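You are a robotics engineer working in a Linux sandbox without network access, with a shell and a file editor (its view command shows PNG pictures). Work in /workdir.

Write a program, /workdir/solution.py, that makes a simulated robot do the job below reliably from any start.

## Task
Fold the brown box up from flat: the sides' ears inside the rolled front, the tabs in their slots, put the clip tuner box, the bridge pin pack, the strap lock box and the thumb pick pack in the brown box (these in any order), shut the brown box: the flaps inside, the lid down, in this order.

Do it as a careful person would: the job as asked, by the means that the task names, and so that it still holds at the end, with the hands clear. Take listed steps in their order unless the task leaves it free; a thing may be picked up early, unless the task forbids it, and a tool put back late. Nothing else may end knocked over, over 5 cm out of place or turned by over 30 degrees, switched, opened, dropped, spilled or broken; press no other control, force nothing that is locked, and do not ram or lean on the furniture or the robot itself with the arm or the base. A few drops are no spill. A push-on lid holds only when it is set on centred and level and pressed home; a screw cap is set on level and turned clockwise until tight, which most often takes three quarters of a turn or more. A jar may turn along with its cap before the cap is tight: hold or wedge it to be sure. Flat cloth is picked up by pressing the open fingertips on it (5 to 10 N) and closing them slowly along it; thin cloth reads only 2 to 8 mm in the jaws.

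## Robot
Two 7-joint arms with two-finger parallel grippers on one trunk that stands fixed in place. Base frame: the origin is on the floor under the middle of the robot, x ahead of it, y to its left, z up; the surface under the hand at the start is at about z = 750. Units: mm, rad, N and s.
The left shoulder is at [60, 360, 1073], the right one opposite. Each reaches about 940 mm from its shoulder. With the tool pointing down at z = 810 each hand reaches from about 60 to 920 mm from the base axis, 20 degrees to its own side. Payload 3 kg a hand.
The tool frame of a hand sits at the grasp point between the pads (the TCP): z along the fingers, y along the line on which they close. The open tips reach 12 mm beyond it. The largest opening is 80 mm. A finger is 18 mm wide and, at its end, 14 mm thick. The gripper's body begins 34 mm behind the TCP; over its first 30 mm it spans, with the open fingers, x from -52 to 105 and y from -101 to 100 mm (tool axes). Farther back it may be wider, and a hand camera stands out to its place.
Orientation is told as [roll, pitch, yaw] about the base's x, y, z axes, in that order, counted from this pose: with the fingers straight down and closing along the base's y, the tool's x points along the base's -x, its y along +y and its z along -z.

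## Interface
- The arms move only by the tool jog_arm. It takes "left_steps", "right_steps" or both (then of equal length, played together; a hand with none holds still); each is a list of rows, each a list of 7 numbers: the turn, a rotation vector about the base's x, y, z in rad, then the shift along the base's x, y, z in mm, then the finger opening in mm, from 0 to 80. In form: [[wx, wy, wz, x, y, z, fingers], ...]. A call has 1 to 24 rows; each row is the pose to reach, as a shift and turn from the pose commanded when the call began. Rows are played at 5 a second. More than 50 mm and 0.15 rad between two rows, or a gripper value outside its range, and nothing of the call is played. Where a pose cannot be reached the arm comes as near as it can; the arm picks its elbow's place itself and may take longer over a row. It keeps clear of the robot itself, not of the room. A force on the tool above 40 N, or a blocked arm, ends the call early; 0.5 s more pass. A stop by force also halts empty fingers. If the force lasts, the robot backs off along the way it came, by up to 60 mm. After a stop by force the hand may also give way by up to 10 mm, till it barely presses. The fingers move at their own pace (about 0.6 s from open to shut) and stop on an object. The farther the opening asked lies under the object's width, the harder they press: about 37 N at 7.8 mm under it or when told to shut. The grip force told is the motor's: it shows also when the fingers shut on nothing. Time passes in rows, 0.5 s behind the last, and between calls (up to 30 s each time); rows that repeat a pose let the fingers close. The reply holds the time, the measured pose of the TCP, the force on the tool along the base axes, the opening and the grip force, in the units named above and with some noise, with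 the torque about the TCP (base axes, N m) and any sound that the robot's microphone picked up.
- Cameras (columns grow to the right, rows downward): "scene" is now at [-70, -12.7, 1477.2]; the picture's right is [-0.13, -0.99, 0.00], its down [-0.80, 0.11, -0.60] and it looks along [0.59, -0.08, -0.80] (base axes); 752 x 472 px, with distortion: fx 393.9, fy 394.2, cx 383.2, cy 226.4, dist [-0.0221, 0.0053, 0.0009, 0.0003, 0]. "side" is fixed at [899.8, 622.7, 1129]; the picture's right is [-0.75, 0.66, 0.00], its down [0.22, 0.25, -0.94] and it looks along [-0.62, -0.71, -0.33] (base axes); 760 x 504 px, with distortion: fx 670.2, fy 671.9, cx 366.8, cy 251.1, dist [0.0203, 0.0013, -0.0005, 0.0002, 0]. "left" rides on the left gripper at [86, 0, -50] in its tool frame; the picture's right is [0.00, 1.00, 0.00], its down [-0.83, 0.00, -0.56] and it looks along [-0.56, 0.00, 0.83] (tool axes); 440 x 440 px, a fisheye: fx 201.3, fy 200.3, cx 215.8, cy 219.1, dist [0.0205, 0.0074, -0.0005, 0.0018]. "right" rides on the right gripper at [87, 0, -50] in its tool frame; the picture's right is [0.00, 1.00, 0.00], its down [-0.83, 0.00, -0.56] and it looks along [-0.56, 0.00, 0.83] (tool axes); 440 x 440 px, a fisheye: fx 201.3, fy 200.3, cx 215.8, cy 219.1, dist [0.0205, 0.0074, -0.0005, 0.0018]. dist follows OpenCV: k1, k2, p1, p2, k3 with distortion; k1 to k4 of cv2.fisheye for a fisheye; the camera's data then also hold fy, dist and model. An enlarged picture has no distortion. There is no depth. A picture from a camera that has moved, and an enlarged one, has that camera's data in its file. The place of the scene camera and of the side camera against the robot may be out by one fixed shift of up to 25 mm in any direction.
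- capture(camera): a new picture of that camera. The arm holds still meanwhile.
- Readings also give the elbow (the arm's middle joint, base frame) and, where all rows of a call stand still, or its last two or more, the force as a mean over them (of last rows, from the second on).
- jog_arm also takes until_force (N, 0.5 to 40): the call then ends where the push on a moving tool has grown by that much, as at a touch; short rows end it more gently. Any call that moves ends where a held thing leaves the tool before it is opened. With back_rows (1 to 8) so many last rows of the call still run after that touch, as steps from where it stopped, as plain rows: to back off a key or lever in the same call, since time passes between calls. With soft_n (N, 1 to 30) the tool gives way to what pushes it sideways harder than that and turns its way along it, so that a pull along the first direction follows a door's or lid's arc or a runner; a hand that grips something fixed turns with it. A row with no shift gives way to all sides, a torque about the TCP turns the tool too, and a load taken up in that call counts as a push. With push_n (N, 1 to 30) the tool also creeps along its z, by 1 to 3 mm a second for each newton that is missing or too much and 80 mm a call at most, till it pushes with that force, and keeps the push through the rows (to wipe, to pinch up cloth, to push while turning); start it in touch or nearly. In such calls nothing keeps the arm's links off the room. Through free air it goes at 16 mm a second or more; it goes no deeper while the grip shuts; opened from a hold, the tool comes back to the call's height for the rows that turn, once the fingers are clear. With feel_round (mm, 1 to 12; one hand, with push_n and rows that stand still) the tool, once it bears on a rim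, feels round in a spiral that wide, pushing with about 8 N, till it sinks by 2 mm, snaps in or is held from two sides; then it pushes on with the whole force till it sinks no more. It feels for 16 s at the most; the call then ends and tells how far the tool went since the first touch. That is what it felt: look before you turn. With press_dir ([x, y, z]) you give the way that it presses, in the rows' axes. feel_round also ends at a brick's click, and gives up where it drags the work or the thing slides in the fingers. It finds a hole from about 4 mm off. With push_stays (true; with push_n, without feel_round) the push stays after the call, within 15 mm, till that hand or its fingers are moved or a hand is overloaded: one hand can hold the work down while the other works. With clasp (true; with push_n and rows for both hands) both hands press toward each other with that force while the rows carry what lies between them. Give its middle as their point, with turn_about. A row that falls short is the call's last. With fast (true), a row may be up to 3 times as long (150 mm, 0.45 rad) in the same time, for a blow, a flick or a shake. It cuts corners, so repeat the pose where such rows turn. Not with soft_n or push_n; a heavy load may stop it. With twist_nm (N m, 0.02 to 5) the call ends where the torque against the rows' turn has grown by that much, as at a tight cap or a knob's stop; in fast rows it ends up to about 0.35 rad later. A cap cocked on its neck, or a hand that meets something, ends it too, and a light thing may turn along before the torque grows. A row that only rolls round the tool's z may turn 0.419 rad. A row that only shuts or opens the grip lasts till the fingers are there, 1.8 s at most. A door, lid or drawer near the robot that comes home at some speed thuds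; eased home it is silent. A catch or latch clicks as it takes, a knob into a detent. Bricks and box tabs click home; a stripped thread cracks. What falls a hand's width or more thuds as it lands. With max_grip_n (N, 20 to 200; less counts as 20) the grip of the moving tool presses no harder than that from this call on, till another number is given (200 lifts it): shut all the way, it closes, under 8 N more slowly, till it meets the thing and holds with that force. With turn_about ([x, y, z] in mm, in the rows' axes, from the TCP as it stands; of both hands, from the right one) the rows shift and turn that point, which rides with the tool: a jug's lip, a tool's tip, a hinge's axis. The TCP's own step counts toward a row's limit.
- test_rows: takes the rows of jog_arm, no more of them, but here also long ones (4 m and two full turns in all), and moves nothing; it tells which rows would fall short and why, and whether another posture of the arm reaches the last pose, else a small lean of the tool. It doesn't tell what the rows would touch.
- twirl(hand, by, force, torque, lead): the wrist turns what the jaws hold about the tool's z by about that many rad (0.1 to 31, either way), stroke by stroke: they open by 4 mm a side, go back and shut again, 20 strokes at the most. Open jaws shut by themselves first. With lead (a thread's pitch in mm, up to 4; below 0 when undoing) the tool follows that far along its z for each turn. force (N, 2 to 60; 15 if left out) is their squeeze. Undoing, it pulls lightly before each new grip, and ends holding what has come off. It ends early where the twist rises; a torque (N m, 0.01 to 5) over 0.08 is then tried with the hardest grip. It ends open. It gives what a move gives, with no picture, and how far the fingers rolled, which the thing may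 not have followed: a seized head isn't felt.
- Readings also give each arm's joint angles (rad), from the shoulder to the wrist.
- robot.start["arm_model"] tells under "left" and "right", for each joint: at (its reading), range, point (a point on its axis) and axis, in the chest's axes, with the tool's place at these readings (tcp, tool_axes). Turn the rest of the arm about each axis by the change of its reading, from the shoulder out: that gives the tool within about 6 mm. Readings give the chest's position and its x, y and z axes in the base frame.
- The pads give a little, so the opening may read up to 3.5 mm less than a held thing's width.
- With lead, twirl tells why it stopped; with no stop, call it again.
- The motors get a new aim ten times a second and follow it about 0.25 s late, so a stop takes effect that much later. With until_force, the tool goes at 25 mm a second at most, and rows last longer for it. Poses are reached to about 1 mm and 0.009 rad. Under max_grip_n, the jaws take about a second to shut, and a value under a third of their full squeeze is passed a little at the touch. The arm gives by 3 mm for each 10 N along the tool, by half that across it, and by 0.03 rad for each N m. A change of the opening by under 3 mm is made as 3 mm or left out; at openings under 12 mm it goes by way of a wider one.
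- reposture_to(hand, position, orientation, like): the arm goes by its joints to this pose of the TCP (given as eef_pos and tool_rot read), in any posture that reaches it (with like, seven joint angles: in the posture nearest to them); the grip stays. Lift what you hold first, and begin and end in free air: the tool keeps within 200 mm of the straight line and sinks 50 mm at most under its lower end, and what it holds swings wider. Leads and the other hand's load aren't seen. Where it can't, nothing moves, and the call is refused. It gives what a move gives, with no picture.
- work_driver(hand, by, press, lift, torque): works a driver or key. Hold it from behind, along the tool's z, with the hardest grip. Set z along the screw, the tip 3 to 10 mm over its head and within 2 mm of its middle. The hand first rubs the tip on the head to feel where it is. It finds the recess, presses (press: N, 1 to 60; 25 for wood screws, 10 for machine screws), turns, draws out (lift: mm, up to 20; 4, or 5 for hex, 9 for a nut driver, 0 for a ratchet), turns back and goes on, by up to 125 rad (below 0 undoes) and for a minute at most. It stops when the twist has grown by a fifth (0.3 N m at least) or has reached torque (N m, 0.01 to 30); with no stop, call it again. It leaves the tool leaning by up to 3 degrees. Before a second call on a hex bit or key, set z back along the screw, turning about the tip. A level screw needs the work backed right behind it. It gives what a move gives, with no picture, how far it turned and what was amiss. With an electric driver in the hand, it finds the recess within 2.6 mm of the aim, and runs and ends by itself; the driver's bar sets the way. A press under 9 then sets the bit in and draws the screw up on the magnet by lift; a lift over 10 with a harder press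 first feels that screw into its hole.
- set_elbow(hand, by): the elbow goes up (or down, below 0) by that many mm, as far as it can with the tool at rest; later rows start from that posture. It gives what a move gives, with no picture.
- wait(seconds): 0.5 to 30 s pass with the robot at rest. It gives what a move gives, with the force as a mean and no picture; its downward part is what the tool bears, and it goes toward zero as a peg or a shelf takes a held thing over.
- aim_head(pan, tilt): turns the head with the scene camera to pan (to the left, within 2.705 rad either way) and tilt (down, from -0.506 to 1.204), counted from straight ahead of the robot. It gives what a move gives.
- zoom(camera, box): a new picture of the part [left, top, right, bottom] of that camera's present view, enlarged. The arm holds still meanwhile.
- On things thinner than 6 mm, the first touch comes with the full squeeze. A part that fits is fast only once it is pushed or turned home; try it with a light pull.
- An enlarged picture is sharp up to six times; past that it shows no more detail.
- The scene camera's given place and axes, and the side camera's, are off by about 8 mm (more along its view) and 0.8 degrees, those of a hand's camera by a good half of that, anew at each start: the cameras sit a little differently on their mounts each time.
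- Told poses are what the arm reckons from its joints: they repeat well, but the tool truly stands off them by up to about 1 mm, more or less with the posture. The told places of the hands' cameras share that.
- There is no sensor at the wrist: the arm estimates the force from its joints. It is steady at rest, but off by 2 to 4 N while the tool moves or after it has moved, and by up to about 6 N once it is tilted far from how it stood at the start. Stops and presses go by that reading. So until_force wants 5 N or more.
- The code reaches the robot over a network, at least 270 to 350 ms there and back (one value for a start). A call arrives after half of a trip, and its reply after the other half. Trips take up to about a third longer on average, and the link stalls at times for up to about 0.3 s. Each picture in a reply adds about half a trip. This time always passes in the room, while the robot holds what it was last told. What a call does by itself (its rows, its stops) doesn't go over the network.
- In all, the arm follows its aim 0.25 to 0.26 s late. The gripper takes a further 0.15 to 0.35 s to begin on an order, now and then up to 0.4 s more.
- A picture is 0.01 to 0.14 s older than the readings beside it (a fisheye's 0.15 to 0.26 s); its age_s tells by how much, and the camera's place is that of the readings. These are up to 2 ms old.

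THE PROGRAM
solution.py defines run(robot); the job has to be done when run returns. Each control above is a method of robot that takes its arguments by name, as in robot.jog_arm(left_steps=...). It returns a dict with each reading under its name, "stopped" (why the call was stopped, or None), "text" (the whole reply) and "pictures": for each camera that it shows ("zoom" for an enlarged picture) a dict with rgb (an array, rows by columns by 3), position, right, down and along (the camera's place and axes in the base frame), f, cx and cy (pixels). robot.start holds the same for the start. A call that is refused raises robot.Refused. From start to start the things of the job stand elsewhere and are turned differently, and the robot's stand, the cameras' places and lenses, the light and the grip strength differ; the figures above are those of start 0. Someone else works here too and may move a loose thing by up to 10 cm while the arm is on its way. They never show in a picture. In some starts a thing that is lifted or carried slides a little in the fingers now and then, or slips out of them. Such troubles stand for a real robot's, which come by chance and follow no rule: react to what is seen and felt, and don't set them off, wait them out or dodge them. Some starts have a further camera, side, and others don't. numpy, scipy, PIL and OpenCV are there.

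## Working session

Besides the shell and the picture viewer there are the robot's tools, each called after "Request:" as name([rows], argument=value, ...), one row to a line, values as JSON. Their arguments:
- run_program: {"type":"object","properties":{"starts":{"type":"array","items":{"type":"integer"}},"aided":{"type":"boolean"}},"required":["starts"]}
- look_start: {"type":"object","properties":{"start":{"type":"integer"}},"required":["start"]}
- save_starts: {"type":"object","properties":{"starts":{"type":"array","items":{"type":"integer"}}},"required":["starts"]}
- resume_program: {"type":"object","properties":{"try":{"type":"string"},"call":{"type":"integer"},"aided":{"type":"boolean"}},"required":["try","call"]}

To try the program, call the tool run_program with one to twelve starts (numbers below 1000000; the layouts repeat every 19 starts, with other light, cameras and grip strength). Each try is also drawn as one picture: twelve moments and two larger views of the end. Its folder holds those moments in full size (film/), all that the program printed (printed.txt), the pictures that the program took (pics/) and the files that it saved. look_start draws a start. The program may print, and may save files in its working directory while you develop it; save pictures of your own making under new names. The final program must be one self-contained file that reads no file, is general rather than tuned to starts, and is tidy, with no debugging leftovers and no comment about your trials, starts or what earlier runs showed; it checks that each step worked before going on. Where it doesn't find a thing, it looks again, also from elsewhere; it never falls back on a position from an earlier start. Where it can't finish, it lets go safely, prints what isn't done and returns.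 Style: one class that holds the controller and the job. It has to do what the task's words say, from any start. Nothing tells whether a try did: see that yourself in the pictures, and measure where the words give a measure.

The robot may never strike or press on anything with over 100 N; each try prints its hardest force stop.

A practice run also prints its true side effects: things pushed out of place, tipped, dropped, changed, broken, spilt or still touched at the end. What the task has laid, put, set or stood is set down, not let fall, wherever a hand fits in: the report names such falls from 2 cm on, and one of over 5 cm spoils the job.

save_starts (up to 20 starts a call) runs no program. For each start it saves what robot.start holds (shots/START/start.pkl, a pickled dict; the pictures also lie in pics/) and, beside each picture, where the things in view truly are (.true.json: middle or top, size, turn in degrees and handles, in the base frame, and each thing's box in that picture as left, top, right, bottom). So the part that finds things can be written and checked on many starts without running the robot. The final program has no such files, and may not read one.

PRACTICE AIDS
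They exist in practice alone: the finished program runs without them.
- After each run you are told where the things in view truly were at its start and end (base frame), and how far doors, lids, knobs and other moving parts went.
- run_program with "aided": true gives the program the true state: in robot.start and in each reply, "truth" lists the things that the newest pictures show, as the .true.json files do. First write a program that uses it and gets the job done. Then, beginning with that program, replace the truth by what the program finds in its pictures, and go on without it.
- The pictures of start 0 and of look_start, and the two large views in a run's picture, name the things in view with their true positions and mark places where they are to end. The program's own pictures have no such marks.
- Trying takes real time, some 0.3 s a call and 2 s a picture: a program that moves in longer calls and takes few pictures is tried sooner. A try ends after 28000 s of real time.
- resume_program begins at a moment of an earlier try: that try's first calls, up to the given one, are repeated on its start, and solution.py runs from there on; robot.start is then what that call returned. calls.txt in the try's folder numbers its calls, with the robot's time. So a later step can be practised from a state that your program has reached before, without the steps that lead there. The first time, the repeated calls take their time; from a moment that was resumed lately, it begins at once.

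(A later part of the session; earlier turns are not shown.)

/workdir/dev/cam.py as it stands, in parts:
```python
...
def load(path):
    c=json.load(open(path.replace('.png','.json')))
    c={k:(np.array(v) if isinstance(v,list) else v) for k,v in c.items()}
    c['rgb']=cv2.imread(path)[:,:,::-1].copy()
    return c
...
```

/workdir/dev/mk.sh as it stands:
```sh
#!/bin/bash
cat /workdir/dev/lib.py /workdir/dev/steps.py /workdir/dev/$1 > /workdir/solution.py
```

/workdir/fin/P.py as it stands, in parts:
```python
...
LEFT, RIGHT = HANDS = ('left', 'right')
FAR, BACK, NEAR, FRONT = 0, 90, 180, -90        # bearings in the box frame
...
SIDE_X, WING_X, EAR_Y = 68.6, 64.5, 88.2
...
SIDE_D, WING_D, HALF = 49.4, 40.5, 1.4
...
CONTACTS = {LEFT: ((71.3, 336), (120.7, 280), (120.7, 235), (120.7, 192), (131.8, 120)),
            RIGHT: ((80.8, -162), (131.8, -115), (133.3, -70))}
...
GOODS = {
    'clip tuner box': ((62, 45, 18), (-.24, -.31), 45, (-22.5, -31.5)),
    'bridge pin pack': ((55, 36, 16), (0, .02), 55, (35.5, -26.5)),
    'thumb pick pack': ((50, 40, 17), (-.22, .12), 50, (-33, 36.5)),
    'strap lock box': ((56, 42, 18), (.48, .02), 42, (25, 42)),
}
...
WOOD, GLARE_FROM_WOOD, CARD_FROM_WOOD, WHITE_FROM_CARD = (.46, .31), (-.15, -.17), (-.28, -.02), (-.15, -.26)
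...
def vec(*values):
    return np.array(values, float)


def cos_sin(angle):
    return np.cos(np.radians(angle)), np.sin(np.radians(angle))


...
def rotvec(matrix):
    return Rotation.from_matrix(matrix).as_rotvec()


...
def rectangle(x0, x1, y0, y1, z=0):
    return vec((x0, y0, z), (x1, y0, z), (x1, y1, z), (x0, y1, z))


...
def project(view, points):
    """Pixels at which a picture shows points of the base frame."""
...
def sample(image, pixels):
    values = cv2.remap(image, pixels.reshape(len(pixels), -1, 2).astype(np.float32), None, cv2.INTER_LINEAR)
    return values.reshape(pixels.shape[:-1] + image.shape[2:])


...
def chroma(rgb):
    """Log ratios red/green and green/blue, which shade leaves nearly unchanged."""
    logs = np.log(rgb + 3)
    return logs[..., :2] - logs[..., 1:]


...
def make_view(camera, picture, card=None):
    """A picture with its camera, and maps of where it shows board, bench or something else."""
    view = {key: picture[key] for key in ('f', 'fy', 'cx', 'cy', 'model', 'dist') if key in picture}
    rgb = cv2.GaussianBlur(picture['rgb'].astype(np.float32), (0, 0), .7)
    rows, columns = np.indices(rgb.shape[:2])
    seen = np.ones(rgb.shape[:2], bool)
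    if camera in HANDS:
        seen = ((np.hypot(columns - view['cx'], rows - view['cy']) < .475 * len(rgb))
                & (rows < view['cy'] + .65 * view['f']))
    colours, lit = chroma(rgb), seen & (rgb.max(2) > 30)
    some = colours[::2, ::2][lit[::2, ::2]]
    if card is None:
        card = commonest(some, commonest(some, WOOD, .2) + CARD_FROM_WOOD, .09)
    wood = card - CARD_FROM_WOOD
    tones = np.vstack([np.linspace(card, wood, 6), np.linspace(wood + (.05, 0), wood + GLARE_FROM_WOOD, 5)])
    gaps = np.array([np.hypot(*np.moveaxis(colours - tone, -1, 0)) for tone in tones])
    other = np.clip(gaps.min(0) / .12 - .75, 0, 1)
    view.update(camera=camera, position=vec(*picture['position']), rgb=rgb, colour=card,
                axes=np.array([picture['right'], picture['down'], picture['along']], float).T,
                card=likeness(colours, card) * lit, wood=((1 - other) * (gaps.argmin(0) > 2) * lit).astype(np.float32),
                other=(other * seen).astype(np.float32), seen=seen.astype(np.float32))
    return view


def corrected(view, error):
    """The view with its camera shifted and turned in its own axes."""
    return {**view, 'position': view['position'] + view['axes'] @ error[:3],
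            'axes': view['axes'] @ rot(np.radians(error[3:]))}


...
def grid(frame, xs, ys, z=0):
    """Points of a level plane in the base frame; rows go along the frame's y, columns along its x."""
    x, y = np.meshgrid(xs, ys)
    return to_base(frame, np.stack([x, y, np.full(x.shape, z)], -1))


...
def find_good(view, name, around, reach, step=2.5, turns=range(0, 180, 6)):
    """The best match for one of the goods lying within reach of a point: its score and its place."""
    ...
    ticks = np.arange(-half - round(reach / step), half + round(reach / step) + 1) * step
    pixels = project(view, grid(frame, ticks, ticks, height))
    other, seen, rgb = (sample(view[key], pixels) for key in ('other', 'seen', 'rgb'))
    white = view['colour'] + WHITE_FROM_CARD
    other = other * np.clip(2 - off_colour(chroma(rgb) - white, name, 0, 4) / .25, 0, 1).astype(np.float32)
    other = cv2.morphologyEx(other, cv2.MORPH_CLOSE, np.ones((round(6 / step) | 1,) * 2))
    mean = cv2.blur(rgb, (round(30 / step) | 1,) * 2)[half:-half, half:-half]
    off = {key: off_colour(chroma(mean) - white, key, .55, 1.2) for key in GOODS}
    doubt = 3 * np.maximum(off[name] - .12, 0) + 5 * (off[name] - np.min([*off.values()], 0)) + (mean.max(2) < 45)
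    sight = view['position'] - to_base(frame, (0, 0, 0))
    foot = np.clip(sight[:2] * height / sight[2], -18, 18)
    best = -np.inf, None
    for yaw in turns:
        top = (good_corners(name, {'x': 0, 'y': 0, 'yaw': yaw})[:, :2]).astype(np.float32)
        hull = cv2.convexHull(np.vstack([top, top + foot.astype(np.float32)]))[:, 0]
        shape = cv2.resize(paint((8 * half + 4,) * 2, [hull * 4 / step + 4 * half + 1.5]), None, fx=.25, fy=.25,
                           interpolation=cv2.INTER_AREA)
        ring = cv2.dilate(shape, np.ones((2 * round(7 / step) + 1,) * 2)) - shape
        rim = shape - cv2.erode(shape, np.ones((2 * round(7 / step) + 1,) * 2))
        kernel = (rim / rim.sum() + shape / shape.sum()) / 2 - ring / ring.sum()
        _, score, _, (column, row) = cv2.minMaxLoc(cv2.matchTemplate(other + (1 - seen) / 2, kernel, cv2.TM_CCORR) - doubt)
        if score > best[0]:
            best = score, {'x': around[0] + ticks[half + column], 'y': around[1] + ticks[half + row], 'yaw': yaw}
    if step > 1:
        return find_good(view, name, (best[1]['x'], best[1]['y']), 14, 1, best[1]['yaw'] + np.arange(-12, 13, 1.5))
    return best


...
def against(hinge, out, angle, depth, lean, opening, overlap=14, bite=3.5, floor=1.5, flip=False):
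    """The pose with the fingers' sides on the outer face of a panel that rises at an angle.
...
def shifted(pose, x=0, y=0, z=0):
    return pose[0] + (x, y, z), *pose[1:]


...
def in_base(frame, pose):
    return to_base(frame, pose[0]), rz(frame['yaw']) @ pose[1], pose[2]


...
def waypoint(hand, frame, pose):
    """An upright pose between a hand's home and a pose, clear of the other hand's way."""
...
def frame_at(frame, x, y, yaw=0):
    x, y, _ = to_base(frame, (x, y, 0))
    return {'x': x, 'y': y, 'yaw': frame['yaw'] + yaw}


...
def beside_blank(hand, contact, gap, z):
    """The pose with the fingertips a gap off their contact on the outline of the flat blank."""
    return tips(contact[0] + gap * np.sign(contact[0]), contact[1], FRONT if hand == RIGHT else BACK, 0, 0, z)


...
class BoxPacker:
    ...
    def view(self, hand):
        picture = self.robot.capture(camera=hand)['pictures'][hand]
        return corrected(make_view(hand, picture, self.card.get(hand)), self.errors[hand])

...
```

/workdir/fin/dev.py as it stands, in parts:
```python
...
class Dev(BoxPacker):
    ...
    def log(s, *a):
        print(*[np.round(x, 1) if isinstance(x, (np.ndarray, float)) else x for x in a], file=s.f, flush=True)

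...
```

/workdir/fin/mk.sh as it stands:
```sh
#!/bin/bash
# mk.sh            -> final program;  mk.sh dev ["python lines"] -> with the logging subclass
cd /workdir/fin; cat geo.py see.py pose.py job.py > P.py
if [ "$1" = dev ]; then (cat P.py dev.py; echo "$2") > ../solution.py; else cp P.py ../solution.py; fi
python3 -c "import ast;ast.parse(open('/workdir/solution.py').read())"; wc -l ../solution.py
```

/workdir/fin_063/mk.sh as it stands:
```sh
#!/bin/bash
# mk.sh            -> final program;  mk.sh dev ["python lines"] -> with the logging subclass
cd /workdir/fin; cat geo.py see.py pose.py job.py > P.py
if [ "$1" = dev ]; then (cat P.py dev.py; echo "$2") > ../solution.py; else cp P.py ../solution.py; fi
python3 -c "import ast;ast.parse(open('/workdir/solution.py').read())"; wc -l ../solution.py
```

View /tmp/v.png

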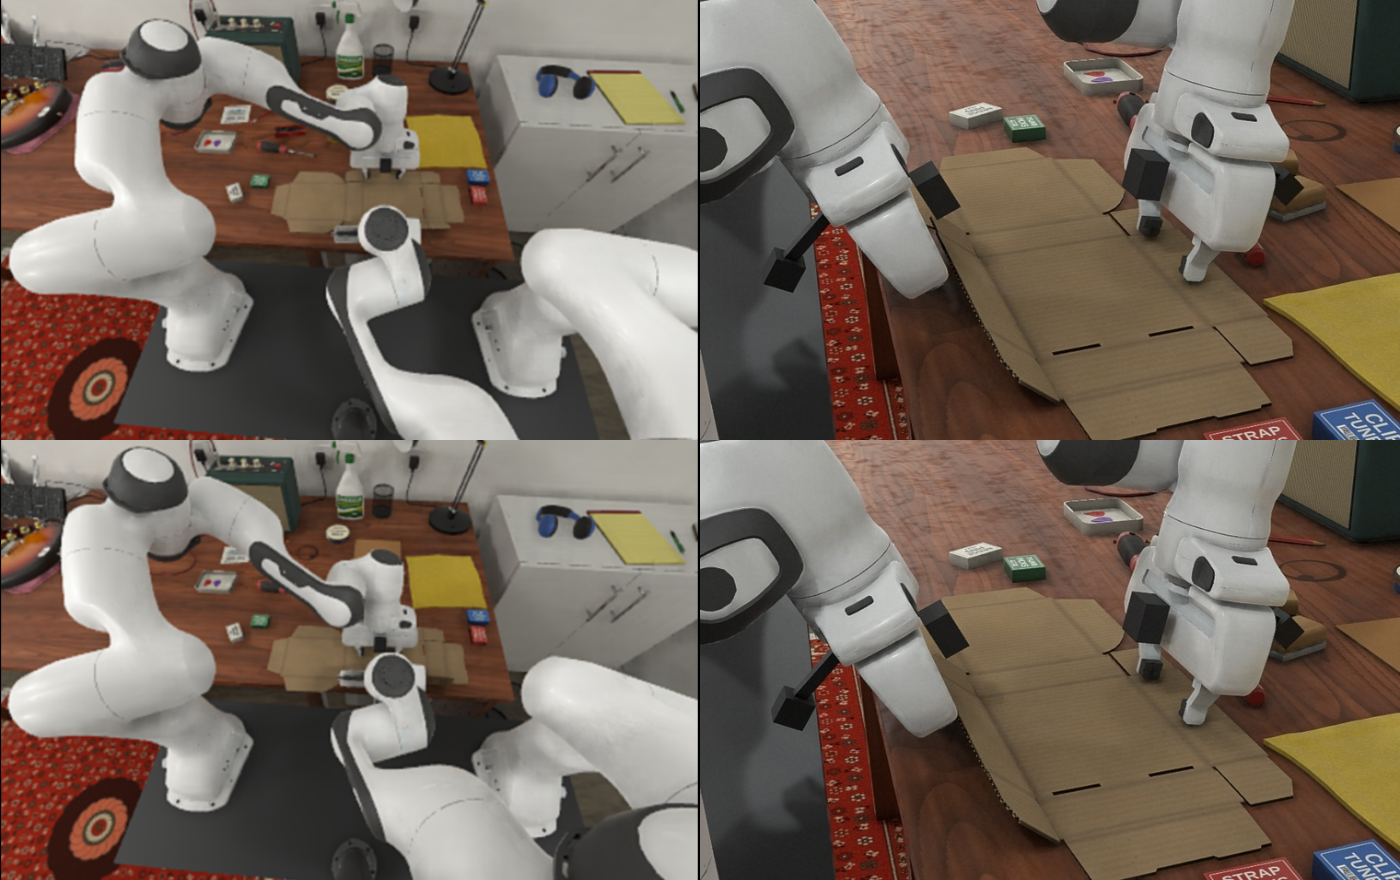

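```bash
cd /workdir/fin; cat > /tmp/probe.py <<'E'

def probe(s):
    def test(hand, poses):
        place, axes, _ = s.aims[hand]
        r = s.robot.r.test_rows(**{hand + '_steps': [vec(*rotvec(a @ axes.T), *(p - place), w).tolist() for p, a, w in poses]})
        return r
    first = True
    for lean, flip in ((25, 0), (20, 0), (15, 0)):
      for y in (60, 20, -20, -60, -100, -140):
        o = []
        for X in (320, 305, 295, 285, 270, 250):
            fr = dict(x=X, y=0, yaw=0)
            hook = lambda angle, bite=3.5: against((-SIDE_X, y, HALF), NEAR, angle, SIDE_D, lean, 0, bite=bite, floor=-50, flip=flip)
            top = shifted(hook(0, -10), z=60)
            r = test(RIGHT, [in_base(fr, p) for p in (waypoint(RIGHT, fr, top), top, hook(0, -10), hook(0, 1), hook(40), hook(88))])
            if first or X == 250 and y == 60: s.log({k: v for k, v in r.items() if k != 'truth'}); first = False
            import re
            m = re.findall(r'short by ([\d.]+)', r['text'])
            o.append(max(map(float, m)) if m else 0)
        s.log(lean, flip, y, o)
    raise SystemExit
Dev.fold_up = probe
E
./mk.sh dev "$(cat /tmp/probe.py)"
python3 - <<'E'
import cv2,numpy as np,pickle
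L=pickle.load(open('/workdir/runs/067_start2/looks.pkl','rb'))
ims=[cv2.imdecode(L[i]['pics'][0][1]['rgb'],1)[:,:,::-1] for i in (0,8,10)]
im=cv2.imread('/workdir/runs/067_start2/v_01trouble.jpg');im=cv2.resize(im,(660,440))
import glob
fs=sorted(glob.glob('/workdir/runs/067_start2/pics/*left.png'));print(fs[-6:])
ims.append(cv2.imread(fs[-4]));ims.append(cv2.imread(fs[-3]))
cv2.imwrite('/tmp/v.png',np.vstack([np.hstack(ims[:3]),np.hstack([ims[3],ims[4],im[:,110:550]])]))
E
```

```text
1557 ../solution.py
['/workdir/runs/067_start2/pics/344_left.png', '/workdir/runs/067_start2/pics/354_left.png', '/workdir/runs/067_start2/pics/357_left.png', '/workdir/runs/067_start2/pics/367_left.png', '/workdir/runs/067_start2/pics/370_left.png', '/workdir/runs/067_start2/pics/379_left.png']
```

Request:
resume_program(try="067_start5", call=54, aided=true)

```text
start 5: the program ran to its end; ended at 186 s after 111 calls; force stops 0; side effects: none; picture: runs/068_start5/film.png
truly, at the start (base frame, mm): brown box middle [330.0, 4.0, 751.0], turned -17.0 degrees; clip tuner box middle [317.0, -297.0, 759.0], turned -78.0 degrees; brown box inside top [330.0, 6.0, 753.0], turned -17.0 degrees; bridge pin pack middle [290.0, 462.0, 758.0], turned -162.0 degrees; strap lock box middle [409.0, -273.0, 759.0], turned -159.0 degrees; thumb pick pack middle [458.0, 434.0, 758.0], turned -90.0 degrees; microfibre cloth middle [637.0, -202.0, 753.0], its own corners [[502.0, -90.0, 753.0], [523.0, -328.0, 754.0], [764.0, -309.0, 753.0], [743.0, -71.0, 753.0]], 100% lying open; brown box lid flap middle [425.0, 325.0, 751.0], turned to 0.0 degrees (shut 90.0, open 0.0); marker pen middle [535.0, 40.0, 759.0], turned -99.0 degrees; cross screwdriver middle [545.0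, 320.0, 765.0], turned -97.0 degrees; brown box lid middle [395.0, 223.0, 751.0], turned to 0.0 degrees (shut 90.0, open 0.0); brown box right lid wing middle [476.0, 202.0, 751.0], turned to 0.0 degrees (shut 90.0, open 0.0); felt oiling block middle [612.0, 80.0, 763.0], turned 18.0 degrees; brown box right side middle [420.0, -23.0, 751.0], turned to -0.0 degrees (shut 90.0, open 0.0); brown box left lid wing middle [315.0, 250.0, 751.0], turned to 0.0 degrees (shut 90.0, open 0.0); brown box right front ear middle [386.0, -135.0, 751.0], turned to -0.0 degrees (shut 90.0, open 0.0)
truly, at the end (base frame, mm): brown box middle [297.0, -41.0, 752.0], turned -3.0 degrees; clip tuner box middle [484.0, -296.0, 759.0], turned -81.0 degrees; brown box inside top [297.0, -40.0, 753.0], turned -3.0 degrees; bridge pin pack middle [290.0, 462.0, 758.0], turned -162.0 degrees; strap lock box middle [412.0, -296.0, 759.0], turned 180.0 degrees; thumb pick pack middle [458.0, 434.0, 758.0], turned -90.0 degrees; brown box right front ear middle [386.0, -163.0, 752.0], turned to 0.0 degrees (shut 90.0, open 0.0); brown box inner wall middle [290.0, -214.0, 752.0], turned to 0.0 degrees (shut 90.0, open 0.0); brown box wall top middle [291.0, -186.0, 752.0], turned to 0.0 degrees (shut 90.0, open 0.0); brown box lid flap middle [312.0, 293.0, 752.0], turned to -0.0 degrees (shut 90.0, open 0.0); brown box front wall middle [292.0, -158.0, 752.0], turned to 0.0 degrees (shut 90.0, open 0.0); cross screwdriver middle [545.0, 320.0, 765.0], turned -97.0 degrees; brown box right lid wing middle [392.0, 186.0, 752.0], turned to -0.0 degrees (shut 90.0, open 0.0); brown box right side middle [392.0, -46.0, 752.0], turned to 0.0 degrees (shut 90.0, open 0.0); brown box lid middle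 [308.0, 187.0, 752.0], turned to -0.0 degrees (shut 90.0, open 0.0); brown box left front ear middle [198.0, -154.0, 752.0], turned to 0.0 degrees (shut 90.0, open 0.0)
truly, parts that move: brown box lid flap turns from 90 (shut) to 0 (open) degrees: 0 at the start, -0.1 to 0 on the way, -0 at the end; brown box lid turns from 90 (shut) to 0 (open) degrees: 0 at the start, 0 to 0 on the way, -0 at the end; brown box right lid wing turns from 90 (shut) to 0 (open) degrees: 0 at the start, 0 to 0 on the way, -0 at the end; brown box right side turns from 90 (shut) to 0 (open) degrees: -0 at the start, -0 to -0 on the way, 0 at the end; brown box left lid wing turns from 90 (shut) to 0 (open) degrees: 0 at the start, 0 to 0 on the way, 0 at the end; brown box right front ear turns from 90 (shut) to 0 (open) degrees: -0 at the start, -0 to -0 on the way, 0 at the end; brown box front wall turns from 90 (shut) to 0 (open) degrees: -0 at the start, -0 to -0 on the way, 0 at the end; brown box wall top turns from 90 (shut) to 0 (open) degrees: -0 at the start, -0 to -0 on the way, 0 at the end
```

View /tmp/v.png

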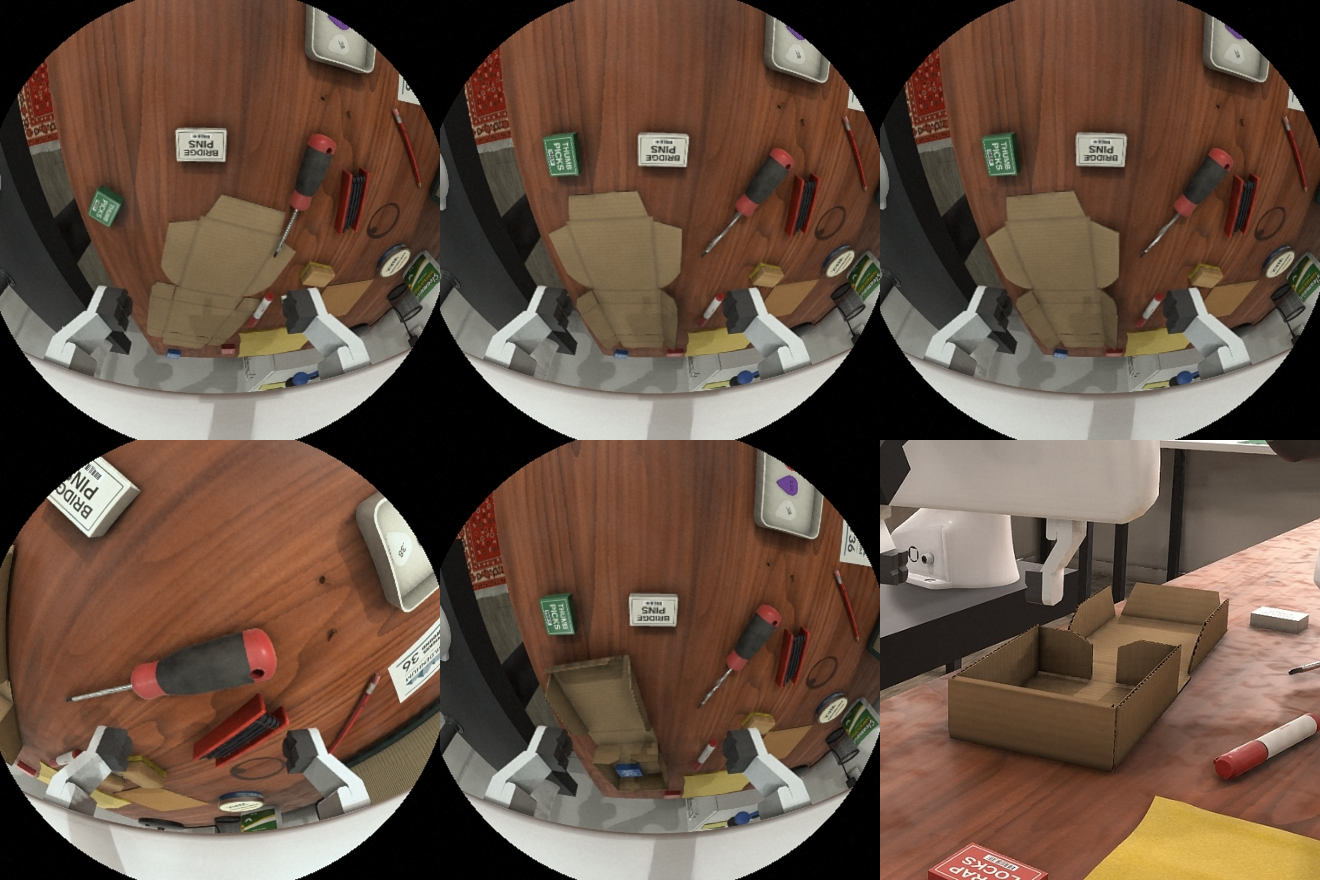

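```bash
cd /workdir/fin; cat $(ls -d ../runs/* | tail -1)/log.txt | cut -c1-900
```

```text
resumed ir/runs/067_start5/state.pkl ["bring the blank to the bench's edge "]
{'stopped': None, 'text': 'every row is in reach', 'every row is in reach': '', 'pictures': {}}
{'stopped': None, 'text': "right hand would fall short: row 3, 4 (row 3: the arm would meet the robot's body; short by 15.0 mm and 0.0 rad; another posture of the arm reaches the last pose)", 'right hand would fall short': "row 3, 4 (row 3: the arm would meet the robot's body; short by 15.0 mm and 0.0 rad; another posture of the arm reaches the last pose)", 'pictures': {}}
25 0 60 [0, 7.0, 15.0, 15.0, 15.0, 15.0]
25 0 20 [0, 7.0, 15.0, 16.0, 15.0, 15.0]
25 0 -20 [0, 7.0, 15.0, 15.0, 15.0, 15.0]
25 0 -60 [0, 7.0, 15.0, 15.0, 15.0, 15.0]
25 0 -100 [0, 7.0, 15.0, 15.0, 15.0, 15.0]
25 0 -140 [0, 75.0, 90.0, 102.0, 118.0, 139.0]
{'stopped': None, 'text': "right hand would fall short: row 3, 4 (row 3: the arm would meet the robot's body; short by 14.0 mm and 0.0 rad; another posture of the arm reaches the last pose)", 'right hand would fall short': "row 3, 4 (row 3: the arm would meet the robot's body; short by 14.0 mm and 0.0 rad; another posture of the arm reaches the last pose)", 'pictures': {}}
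20 0 60 [0, 10.0, 14.0, 19.0, 14.0, 14.0]
20 0 20 [0, 9.0, 20.0, 15.0, 16.0, 14.0]
20 0 -20 [0, 9.0, 14.0, 14.0, 14.0, 14.0]
20 0 -60 [0, 9.0, 14.0, 14.0, 14.0, 14.0]
20 0 -100 [0, 9.0, 14.0, 14.0, 14.0, 14.0]
20 0 -140 [0, 68.0, 82.0, 94.0, 111.0, 132.0]
{'stopped': None, 'text': "right hand would fall short: row 3, 4 (row 3: the arm would meet the robot's body; short by 14.0 mm and 0.0 rad; another posture of the arm reaches the last pose)", 'right hand would fall short': "row 3, 4 (row 3: the arm would meet the robot's body; short by 14.0 mm and 0.0 rad; another posture of the arm reaches the last pose)", 'pictures': {}}
15 0 60 [0, 10.0, 17.0, 12.0, 16.0, 14.0]
15 0 20 [0, 10.0, 16.0, 17.0, 12.0, 17.0]
15 0 -20 [0, 11.0, 12.0, 12.0, 12.0, 12.0]
15 0 -60 [0, 11.0, 12.0, 12.0, 12.0, 12.0]
15 0 -100 [0, 11.0, 12.0, 12.0, 12.0, 12.0]
15 0 -140 [0, 57.0, 72.0, 86.0, 104.0, 125.0]
  shot 1 end fr=0 to=0 in=0 li=-0 fl=-0 fs=0 fw=-0 ffe=0 nfe=0 [-2. -1.  2.] 0.0
END 142.1 2
```

```bash
cd /workdir/fin; cat t6.py; cat > t7.py <<'E'
import pickle,cv2,numpy as np,P
from P import *
L=pickle.load(open('/workdir/runs/067_start2/looks.pkl','rb'))
def views(l): return [corrected(make_view(c,{**p,'rgb':cv2.imdecode(p['rgb'],1)},l['card'][c]),l['errors'][c]) for c,p in l['pics']]
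for i in (7,8,9,10,11):
    v=views(L[i])[0];n='bridge pin pack'
    print(i,find_good(v,n,v['position'],300),find_good(v,n,(515,350),30))
    for p in((515,350,766),(645,300,775),(450,150,753)):
        u=project(v,vec(*p));x,y=u.round().astype(int);m=v['rgb'][y-7:y+8,x-7:x+8].mean((0,1));print('   ',m.round(),(chroma(m)-v['colour']-WHITE_FROM_CARD).round(2),v['other'][y-7:y+8,x-7:x+8].mean().round(2))
E
python3 t7.py
```

```text
"""replay the looks of runs: goods and box"""
import sys,glob,pickle,time
from P import *
import multiprocessing as mp
def views(l): return [corrected(make_view(c,{**p,'rgb':cv2.imdecode(p['rgb'],1)},l['card'][c]),l['errors'][c]) for c,p in l['pics']]
class B(BoxPacker):
    def __init__(s,l): s.V=dict(zip(HANDS,views(l)));s.box=dict(l['before'])
    def view(s,h): return s.V[h]
def goods(d):
    L=pickle.load(open(d+'/looks.pkl','rb'));o=[]
    for l in L[::4]:
        V=views(l);r=[]
        for n in GOODS:
            f=[find_good(v,n,v['position'],300) for v in V];i=int(f[1][0]>f[0][0]);sc,p=f[i];t=l['T'].get(n)
            r.append(f"{sc:.2f}/{f[1-i][0]:.2f}"+(f"({p['x']-t['centre'][0]:.0f},{p['y']-t['centre'][1]:.0f},{(p['yaw']-t['yaw']+90)%180-90:.0f})" if t else ''))
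        o.append(' '.join(r))
    return d[-11:]+'\n'+'\n'.join(o)
def boxes(d):
    o=[]
    for i,l in enumerate(pickle.load(open(d+'/looks.pkl','rb'))):
        b=B(l);t=l['truth']
        try: b.look(l['expected'])
        except RuntimeError: o.append(f'{i} lost');continue
        if t:
            e=place_in(t,b.box);w=[f'{n}={b.box[n]:.0f}/{t[n]:.0f}' for n in l['expected'] if n in t and abs(b.box[n]-t[n])>6]
            if w or np.hypot(*e[:2])>2.5 or abs(e[2])>1.5: o.append(f'{i} err(%.1f,%.1f,%.1f) '%e+' '.join(w))
    return d[-11:]+' '+'; '.join(o)
if __name__=='__main__':
    cv2.setNumThreads(1)
    with mp.Pool(2) as p:
        for r in p.imap(globals()[sys.argv[1]],[d for a in sys.argv[2:] for d in sorted(glob.glob(f'/workdir/runs/{a}'))]): print(r)
7 (0.6333734393119812, {'x': np.float64(657.1453913955281), 'y': np.float64(312.81843237666396), 'yaw': np.float64(66.0)}) (0.9116625189781189, {'x': np.float64(515.0), 'y': np.float64(348.5), 'yaw': np.float64(-1.5)})
    [155. 154. 143.] [-0.01  0.03] 1.0
    [65. 53. 44.] [0.19 0.12] 0.68
    [131. 110.  80.] [0.15 0.27] 0.0
8 (0.6377193331718445, {'x': np.float64(657.6573050384081), 'y': np.float64(313.4101466195769), 'yaw': np.float64(67.5)}) (0.9110535979270935, {'x': np.float64(515.0), 'y': np.float64(348.5), 'yaw': np.float64(-1.5)})
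    [150. 149. 138.] [-0.01  0.03] 1.0
    [63. 50. 42.] [0.2  0.13] 0.67
    [126. 106.  76.] [0.15 0.27] 0.0
9 (0.6271020770072937, {'x': np.float64(657.2990984165065), 'y': np.float64(313.9633726636093), 'yaw': np.float64(67.5)}) (0.9171022772789001, {'x': np.float64(515.0), 'y': np.float64(348.5), 'yaw': np.float64(-1.5)})
    [152. 152. 140.] [-0.01  0.03] 1.0
    [65. 51. 42.] [0.21 0.13] 0.65
    [128. 108.  78.] [0.15 0.27] 0.0
10 (0.9208176136016846, {'x': np.float64(514.9990114332948), 'y': np.float64(348.09134958897806), 'yaw': np.float64(-1.5)}) (0.911796510219574, {'x': np.float64(515.0), 'y': np.float64(347.5), 'yaw': np.float64(0.0)})
    [139. 139. 128.] [-0.01  0.03] 1.0
    [57. 46. 39.] [0.18 0.12] 0.71
    [119. 100.  72.] [0.15 0.27] 0.0
11 (0.6378344815972731, {'x': np.float64(657.6261263814832), 'y': np.float64(312.9213928768689), 'yaw': np.float64(67.5)}) (0.9201663136482239, {'x': np.float64(515.0), 'y': np.float64(348.5), 'yaw': np.float64(178.5)})
    [144. 144. 133.] [-0.01  0.03] 1.0
    [62. 49. 40.] [0.21 0.14] 0.67
    [117.  98.  70.] [0.15 0.27] 0.0
```

```bash
cd /workdir/fin; cat > t7.py <<'E'
import pickle,cv2,numpy as np,P
from P import *
L=pickle.load(open('/workdir/runs/067_start2/looks.pkl','rb'))
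def views(l): return [corrected(make_view(c,{**p,'rgb':cv2.imdecode(p['rgb'],1)},l['card'][c]),l['errors'][c]) for c,p in l['pics']]
import inspect
src=inspect.getsource(P.find_good).replace("    if step > 1:","    print('   ',step,best)\n    if step > 1:")
exec(src,P.__dict__)
for i in (7,10):
    v=views(L[i])[0];n='bridge pin pack'
    P.find_good(v,n,v['position'],300);P.find_good(v,n,(515,350),30);P.find_good(v,n,(516,351),30)
E
python3 t7.py
```

```text
    2.5 (0.849092423915863, {'x': np.float64(649.1453913955281), 'y': np.float64(318.81843237666396), 'yaw': 66})
    1 (0.6333734393119812, {'x': np.float64(657.1453913955281), 'y': np.float64(312.81843237666396), 'yaw': np.float64(66.0)})
    2.5 (0.8620273470878601, {'x': np.float64(515.0), 'y': np.float64(347.5), 'yaw': 0})
    1 (0.9116625189781189, {'x': np.float64(515.0), 'y': np.float64(348.5), 'yaw': np.float64(-1.5)})
    2.5 (0.8720629811286926, {'x': np.float64(516.0), 'y': np.float64(348.5), 'yaw': 0})
    1 (0.9131455421447754, {'x': np.float64(515.0), 'y': np.float64(347.5), 'yaw': np.float64(0.0)})
    2.5 (0.8634210228919983, {'x': np.float64(513.9990114332948), 'y': np.float64(350.09134958897806), 'yaw': 0})
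    1 (0.9208176136016846, {'x': np.float64(514.9990114332948), 'y': np.float64(348.09134958897806), 'yaw': np.float64(-1.5)})
    2.5 (0.8511349558830261, {'x': np.float64(515.0), 'y': np.float64(347.5), 'yaw': 0})
    1 (0.911796510219574, {'x': np.float64(515.0), 'y': np.float64(347.5), 'yaw': np.float64(0.0)})
    2.5 (0.8624257445335388, {'x': np.float64(513.5), 'y': np.float64(348.5), 'yaw': 0})
    1 (0.9067018628120422, {'x': np.float64(514.5), 'y': np.float64(347.5), 'yaw': np.float64(0.0)})
```

```bash
cd /workdir/fin; cat > t7.py <<'E'
import pickle,cv2,numpy as np,P,glob,json
from P import *
def views(l): return [corrected(make_view(c,{**p,'rgb':cv2.imdecode(p['rgb'],1)},l['card'][c]),l['errors'][c]) for c,p in l['pics']]
for d in sorted(glob.glob('/workdir/runs/06[37]*'))+sorted(glob.glob('/workdir/runs/05[89]*')+glob.glob('/workdir/runs/06[012]*')):
    try: L=pickle.load(open(d+'/looks.pkl','rb'))
    except Exception: continue
    R={n:[] for n in list(GOODS)+['cross screwdriver']}
    for l in L[::3]:
        try: V=views(l)
        except Exception: continue
        for v in V:
            lum=v['rgb'].mean(2);ref=np.median(lum[v['wood']>.5])
            for n in R:
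                t=l['T'].get(n)
                if not t: continue
                c=vec(*t['centre'])
                if n not in GOODS: c=c+35*vec(*cos_sin(t['yaw']),0)*-1
                if np.hypot(*(c-v['position'])[:2])>260: continue
                px=project(v,grid(dict(x=c[0],y=c[1],yaw=0),np.arange(-14,15,2),np.arange(-14,15,2),17))
                if sample(v['seen'],px).min()<1 or sample(v['other'],px).mean()<.5: continue
                R[n].append(sample(lum,px).mean()/ref)
    print(d[-11:],*[n[:5]+' %.2f-%.2f'%(min(r),max(r)) for n,r in R.items() if r])
E
python3 t7.py
```

```text
/063_start0 clip  2.00-2.40 bridg 2.05-2.27 thumb 1.65-1.71 strap 1.56-1.60 cross 0.61-0.66
/063_start1 clip  1.70-3.36 bridg 1.73-2.12 thumb 1.66-1.70 strap 1.69-1.71 cross 0.67-0.69
063_start10 clip  1.85-1.88 bridg 2.17-2.17 thumb 1.69-1.71 strap 1.61-1.64 cross 0.71-0.72
063_start17 clip  1.96-1.99 bridg 1.99-2.02 thumb 1.61-1.62 strap 1.65-1.66 cross 0.67-0.67
/063_start2 clip  1.85-2.55 bridg 2.10-2.22 thumb 1.64-1.71 strap 1.52-1.61 cross 0.64-0.81
/063_start6 clip  1.56-2.58 bridg 1.70-2.14 thumb 1.66-1.70 strap 1.65-1.72 cross 0.71-0.74
/067_start1 clip  1.72-1.97 bridg 1.76-2.12 thumb 1.65-1.68 strap 1.68-1.72 cross 0.66-0.69
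067_start10 clip  1.79-1.88 bridg 2.16-2.18 thumb 1.61-1.66 strap 1.63-1.67 cross 0.70-0.72
067_start17 clip  1.87-2.18 bridg 2.03-2.09 thumb 1.60-1.67 strap 1.62-1.70 cross 0.67-0.69
/067_start2 clip  1.75-2.11 bridg 2.12-2.18 thumb 1.68-1.77 strap 1.50-1.66 cross 0.65-0.79
/067_start5 clip  1.92-2.53 bridg 2.10-2.12 thumb 1.62-1.63 strap 1.72-1.75 cross 0.70-0.71
/067_start6 clip  1.98-2.00 bridg 2.08-2.08 thumb 1.65-1.67 strap 1.63-1.64 cross 0.72-0.73
/061_start0 clip  2.05-2.36 bridg 2.12-2.17 thumb 1.64-1.67 strap 1.55-1.69 cross 0.67-0.68
/061_start1 clip  1.89-2.48 bridg 2.02-2.07 thumb 1.59-1.66 strap 1.65-1.70 cross 0.66-0.68
/061_start6 clip  2.26-2.26 bridg 2.07-2.07 thumb 1.64-1.64 strap 1.71-1.71 cross 0.70-0.70
```

```bash
cd /workdir/fin; python3 - <<'E'
import re
s=open('see.py').read()
s=s.replace("""                other=(other * seen).astype(np.float32), seen=seen.astype(np.float32))
    return view""","""                other=(other * seen).astype(np.float32), seen=seen.astype(np.float32))
    view['light'] = np.average(rgb.mean(2), weights=view['wood'] + 1e-6)
    return view""")
s=s.replace("""    doubt = 3 * np.maximum(off[name] - .12, 0) + 5 * (off[name] - np.min([*off.values()], 0)) + (mean.max(2) < 45)
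""","""    doubt = (3 * np.maximum(off[name] - .12, 0) + 5 * (off[name] - np.min([*off.values()], 0))
             + np.maximum(1.25 - mean.mean(2) / view['light'], 0))
""")
open('see.py','w').write(s)
E
./mk.sh dev; OMP_NUM_THREADS=1 python3 t6.py goods '067*' '063*'
cat > t7.py <<'E'
import pickle,cv2,numpy as np,P,glob,json
from P import *
def views(l): return [corrected(make_view(c,{**p,'rgb':cv2.imdecode(p['rgb'],1)},l['card'][c]),l['errors'][c]) for c,p in l['pics']]
ims=[]
for d,i in (('067_start2',2),('067_start6',0),('067_start10',2),('067_start17',2),('067_start5',2),('067_start1',0)):
    l=pickle.load(open(f'/workdir/runs/{d}/looks.pkl','rb'))[i];V=views(l);b=l['box'];print(d)
    for h in HANDS:
        o=[]
        for c in CONTACTS[h]:
            spot=frame_at(b,*beside_blank(h,c,8,0)[0][:2]);g=grid(spot,np.arange(-20,21,2),np.arange(-14,15,2))
            o.append(f'{c[1]}:'+'/'.join('%.2f'%sample(v['wood']+v['card'],project(v,g)).clip(0,1).mean() for v in V))
        print('  ',*o)
    g=grid(b,np.arange(-200,260,1.),np.arange(420,-300,-1.));v=V[0];im=np.vstack([sample(V[0]['rgb'],project(V[0],g[:340])),sample(V[1]['rgb'],project(V[1],g[340:]))]).astype(np.uint8)
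    for h in HANDS:
        for c in CONTACTS[h]:
            x,y=beside_blank(h,c,8,0)[0][:2];cv2.rectangle(im,(int(x+200-9),int(420-y-15)),(int(x+200+9),int(420-y+15)),(0,255,255),1)
    ims.append(cv2.resize(im[:,120:,::-1],None,fx=.68,fy=.68,interpolation=cv2.INTER_AREA))
cv2.imwrite('/tmp/v.png',np.hstack(ims))
E
python3 t7.py
```

```text
1538 ../solution.py
/067_start1
0.89/-0.29(0,1,1) 0.91/0.18(1,-2,-2) 0.86/-0.49(-1,-2,-2) 0.88/0.08(0,1,1)
0.89/-0.28(0,1,1) 0.91/0.18(0,-3,-2) 0.86/-0.49(-0,-3,-2) 0.87/0.08(0,1,1)
0.90/-0.28(0,1,-0) 0.89/0.14(1,-2,-2) 0.86/-0.46(-0,-2,-2) 0.87/0.08(0,1,1)
0.94/-0.16(0,0,-0) 0.89/0.28(1,-3,-2) 0.85/-0.44(-1,-2,0) 0.86/0.09(0,1,1)
0.48/-0.18(-5,8,0) 0.52/0.47(-2,6,11) 0.62/0.02(-5,10,-82) 0.56/0.08(1,1,2)
067_start10
0.91/-0.81(4,-1,0) 0.92/0.43(-4,-3,2) 0.91/-0.21(-2,-2,0) 0.92/0.15(3,1,0)
0.93/-0.91(2,1,-0) 0.94/0.43(-3,-2,2) 0.91/-0.20(-1,-3,0) 0.90/0.17(3,1,0)
0.93/-0.92(3,1,1) 0.92/0.42(-3,-2,2) 0.91/-0.24(-2,-2,0) 0.90/0.18(2,0,2)
067_start17
0.94/-0.22(1,1,-0) 0.86/0.27(0,-2,-2) 0.85/-0.31(0,-3,-2) 0.90/0.22(1,1,-0)
0.92/-0.92(1,1,2) 0.87/0.35(1,-3,-0) 0.91/-0.21(1,-3,-0) 0.82/0.13(-0,2,-0)
0.93/-0.92(1,1,2) 0.85/0.36(1,-4,-0) 0.91/-0.25(0,-4,-0) 0.87/0.16(1,1,-0)
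0.93/-0.94(0,1,2) 0.85/0.36(1,-3,-0) 0.91/-0.25(0,-3,-0) 0.86/0.17(1,1,1)
0.91/-0.31(1,-0,2) 0.82/0.42(1,-3,-0) 0.89/-0.17(1,-3,-0) 0.85/0.19(1,1,-0)
/067_start2
0.93/-0.54(-2,0,-0) 0.93/0.43(-1,-3,1) 0.89/-0.29(-0,-1,-0) 0.86/0.16(-1,1,-0)
0.93/-0.92(-2,0,-0) 0.87/0.40(1,-2,-0) 0.88/-0.33(-1,-2,0) 0.86/0.13(-2,1,-0)
0.93/-0.73(-1,0,-0) 0.91/0.39(0,-2,1) 0.87/-0.31(-1,-3,0) 0.89/0.06(-0,2,-0)
0.94/-0.38(-1,0,-0) 0.92/0.40(-0,-2,1) 0.87/-0.32(-1,-2,2) 0.90/0.05(-0,2,-0)
0.93/-0.17(-2,0,-0) 0.90/0.33(0,-2,1) 0.87/-0.48(-1,-3,0) 0.85/0.15(-1,1,2)
0.60/-0.19(-3,6,-4) 0.92/0.28(-1,-1,1) 0.86/-0.35(-1,-3,-2) 0.86/0.14(-1,1,-0)
/067_start5
0.92/-0.23(-1,1,2) 0.88/0.40(2,-1,-2) 0.85/-0.18(0,-2,-3) 0.88/0.20(1,3,2)
0.90/-0.74(-0,2,0) 0.86/0.41(1,-1,0) 0.88/0.18(1,-2,-2) 0.88/0.11(1,3,0)
/067_start6
0.90/-0.14(1,1,1) 0.92/0.36(-3,-0,1) 0.87/-0.36(-2,0,0) 0.89/0.19(2,2,-0)
0.90/-0.13(1,1,1) 0.92/0.24(-3,-0,-0) 0.87/-0.33(-2,-1,0) 0.90/0.17(2,1,-0)
/063_start0
0.93/-0.14(1,0,-0) 0.85/0.33(-1,-1,0) 0.92/-0.20(-1,-2,1) 0.93/0.16(1,1,2)
0.69/-0.09(0,1,-0) 0.86/0.22(-2,-1,0) 0.87/-0.43(-1,-1,-1) 0.56/0.28(-1,3,2)
0.61/-0.16(0,1,-0) 0.84/0.31(-1,-1,0) 0.92/-0.13(-0,-1,0) 0.74/0.41(-0,2,2)
0.61/-0.16(1,2,-0) 0.85/0.44(-1,-2,0) 0.93/0.15(-0,-2,0) 0.80/0.42(0,2,2)
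-0.12/-0.95(246,834,-76) 0.83/0.36(0,-2,2) 0.90/-0.29(-1,-1,-1) 0.53/0.25(87,868,-45)
/063_start1
0.90/-0.34(0,1,1) 0.91/0.19(1,-3,0) 0.86/-0.50(-0,-2,-2) 0.88/0.07(0,1,1)
0.89/-0.34(0,1,-1) 0.91/0.31(0,-2,-2) 0.86/-0.28(-1,-2,-2) 0.87/0.09(-0,2,1)
0.87/-0.30(-0,-0,-1) 0.91/0.32(0,-2,-2) 0.87/-0.30(-0,-2,-2) 0.87/0.07(0,1,1)
0.55/-0.17(12,0,-1) 0.86/0.55(1,-3,-2) 0.85/0.23(-0,-2,-2) 0.87/0.09(0,1,1)
0.62/-0.18(-3,6,-4) 0.87/0.27(1,-3,-1) 0.85/-0.16(-0,-2,-2) 0.86/0.08(-0,1,1)
0.49/-0.18(-4,7,0) 0.49/0.47(-3,5,13) 0.62/0.03(-5,9,-82) 0.51/0.08(0,-1,-2)
063_start10
0.92/-0.76(3,-0,0) 0.88/0.41(-3,-2,2) 0.90/-0.19(-2,-3,1) 0.92/0.19(2,1,0)
0.91/-0.76(4,-1,0) 0.89/0.42(-3,-3,0) 0.90/-0.20(-1,-2,-0) 0.91/0.19(3,0,0)
063_start17
0.94/-0.27(-0,0,-0) 0.85/0.28(1,-3,-2) 0.85/-0.33(1,-3,-0) 0.92/0.21(-0,1,0)
0.95/-0.28(0,1,-0) 0.86/0.28(1,-3,-2) 0.85/-0.34(1,-3,-0) 0.92/0.22(0,2,0)
/063_start2
0.93/-0.70(-1,0,-0) 0.87/0.42(-1,-2,0) 0.89/-0.29(-0,-1,-0) 0.87/0.11(-1,1,-0)
0.93/-0.87(-2,2,1) 0.91/0.38(-0,-2,0) 0.89/-0.34(1,-3,0) 0.83/0.10(-2,2,-2)
0.93/-0.50(-1,1,-0) 0.89/0.40(-1,-2,2) 0.91/-0.32(-1,-3,0) 0.86/0.06(-1,1,2)
0.94/-0.36(-1,0,-0) 0.89/0.40(-1,-3,0) 0.92/-0.31(-0,-3,0) 0.87/0.12(-1,1,2)
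0.37/-0.16(-7,12,-88) 0.86/0.30(-1,-2,-0) 0.91/-0.39(-1,-3,-0) 0.61/0.35(-1,3,0)
/063_start6
0.88/-0.14(0,2,2) 0.93/0.35(-4,-0,-0) 0.87/-0.42(-3,0,0) 0.90/0.09(1,1,-0)
0.88/-0.16(0,1,2) 0.92/0.35(-3,-0,-0) 0.88/-0.41(-2,-1,0) 0.90/0.18(2,2,-0)
0.88/-0.15(0,2,3) 0.92/0.35(-3,0,-0) 0.88/-0.22(-2,-0,0) 0.88/0.18(1,1,1)
0.89/-0.08(1,1,2) 0.91/0.23(-4,-0,-0) 0.87/-0.32(-2,0,0) 0.90/0.17(2,1,-0)
0.63/-0.09(-3,12,-10) 0.93/0.37(-3,0,2) 0.87/-0.33(-2,0,0) 0.88/0.04(1,2,-0)
0.47/-0.10(-4,6,0) 0.55/0.53(-5,15,12) 0.48/0.02(-1,-8,-4) 0.33/0.19(12,-43,-85)
067_start2
   336:0.82/0.80 280:0.88/1.00 235:0.77/0.98 192:0.98/0.89 120:0.51/0.60
   -162:0.95/0.99 -115:1.00/1.00 -70:0.67/0.64
067_start6
   336:1.00/0.94 280:1.00/0.98 235:1.00/0.99 192:1.00/0.99 120:1.00/1.00
   -162:0.76/0.85 -115:0.51/0.39 -70:0.98/0.97
067_start10
   336:1.00/1.00 280:1.00/1.00 235:1.00/1.00 192:1.00/1.00 120:1.00/1.00
   -162:0.58/0.57 -115:0.13/0.28 -70:0.64/1.00
067_start17
   336:0.97/0.99 280:1.00/1.00 235:1.00/1.00 192:1.00/1.00 120:1.00/1.00
   -162:0.90/0.99 -115:1.00/1.00 -70:0.98/1.00
067_start5
   336:0.99/1.00 280:0.99/1.00 235:0.98/1.00 192:1.00/1.00 120:1.00/1.00
   -162:0.87/0.99 -115:0.99/1.00 -70:1.00/1.00
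067_start1
   336:1.00/1.00 280:1.00/1.00 235:1.00/1.00 192:1.00/1.00 120:1.00/1.00
   -162:0.92/0.99 -115:1.00/1.00 -70:1.00/1.00
```

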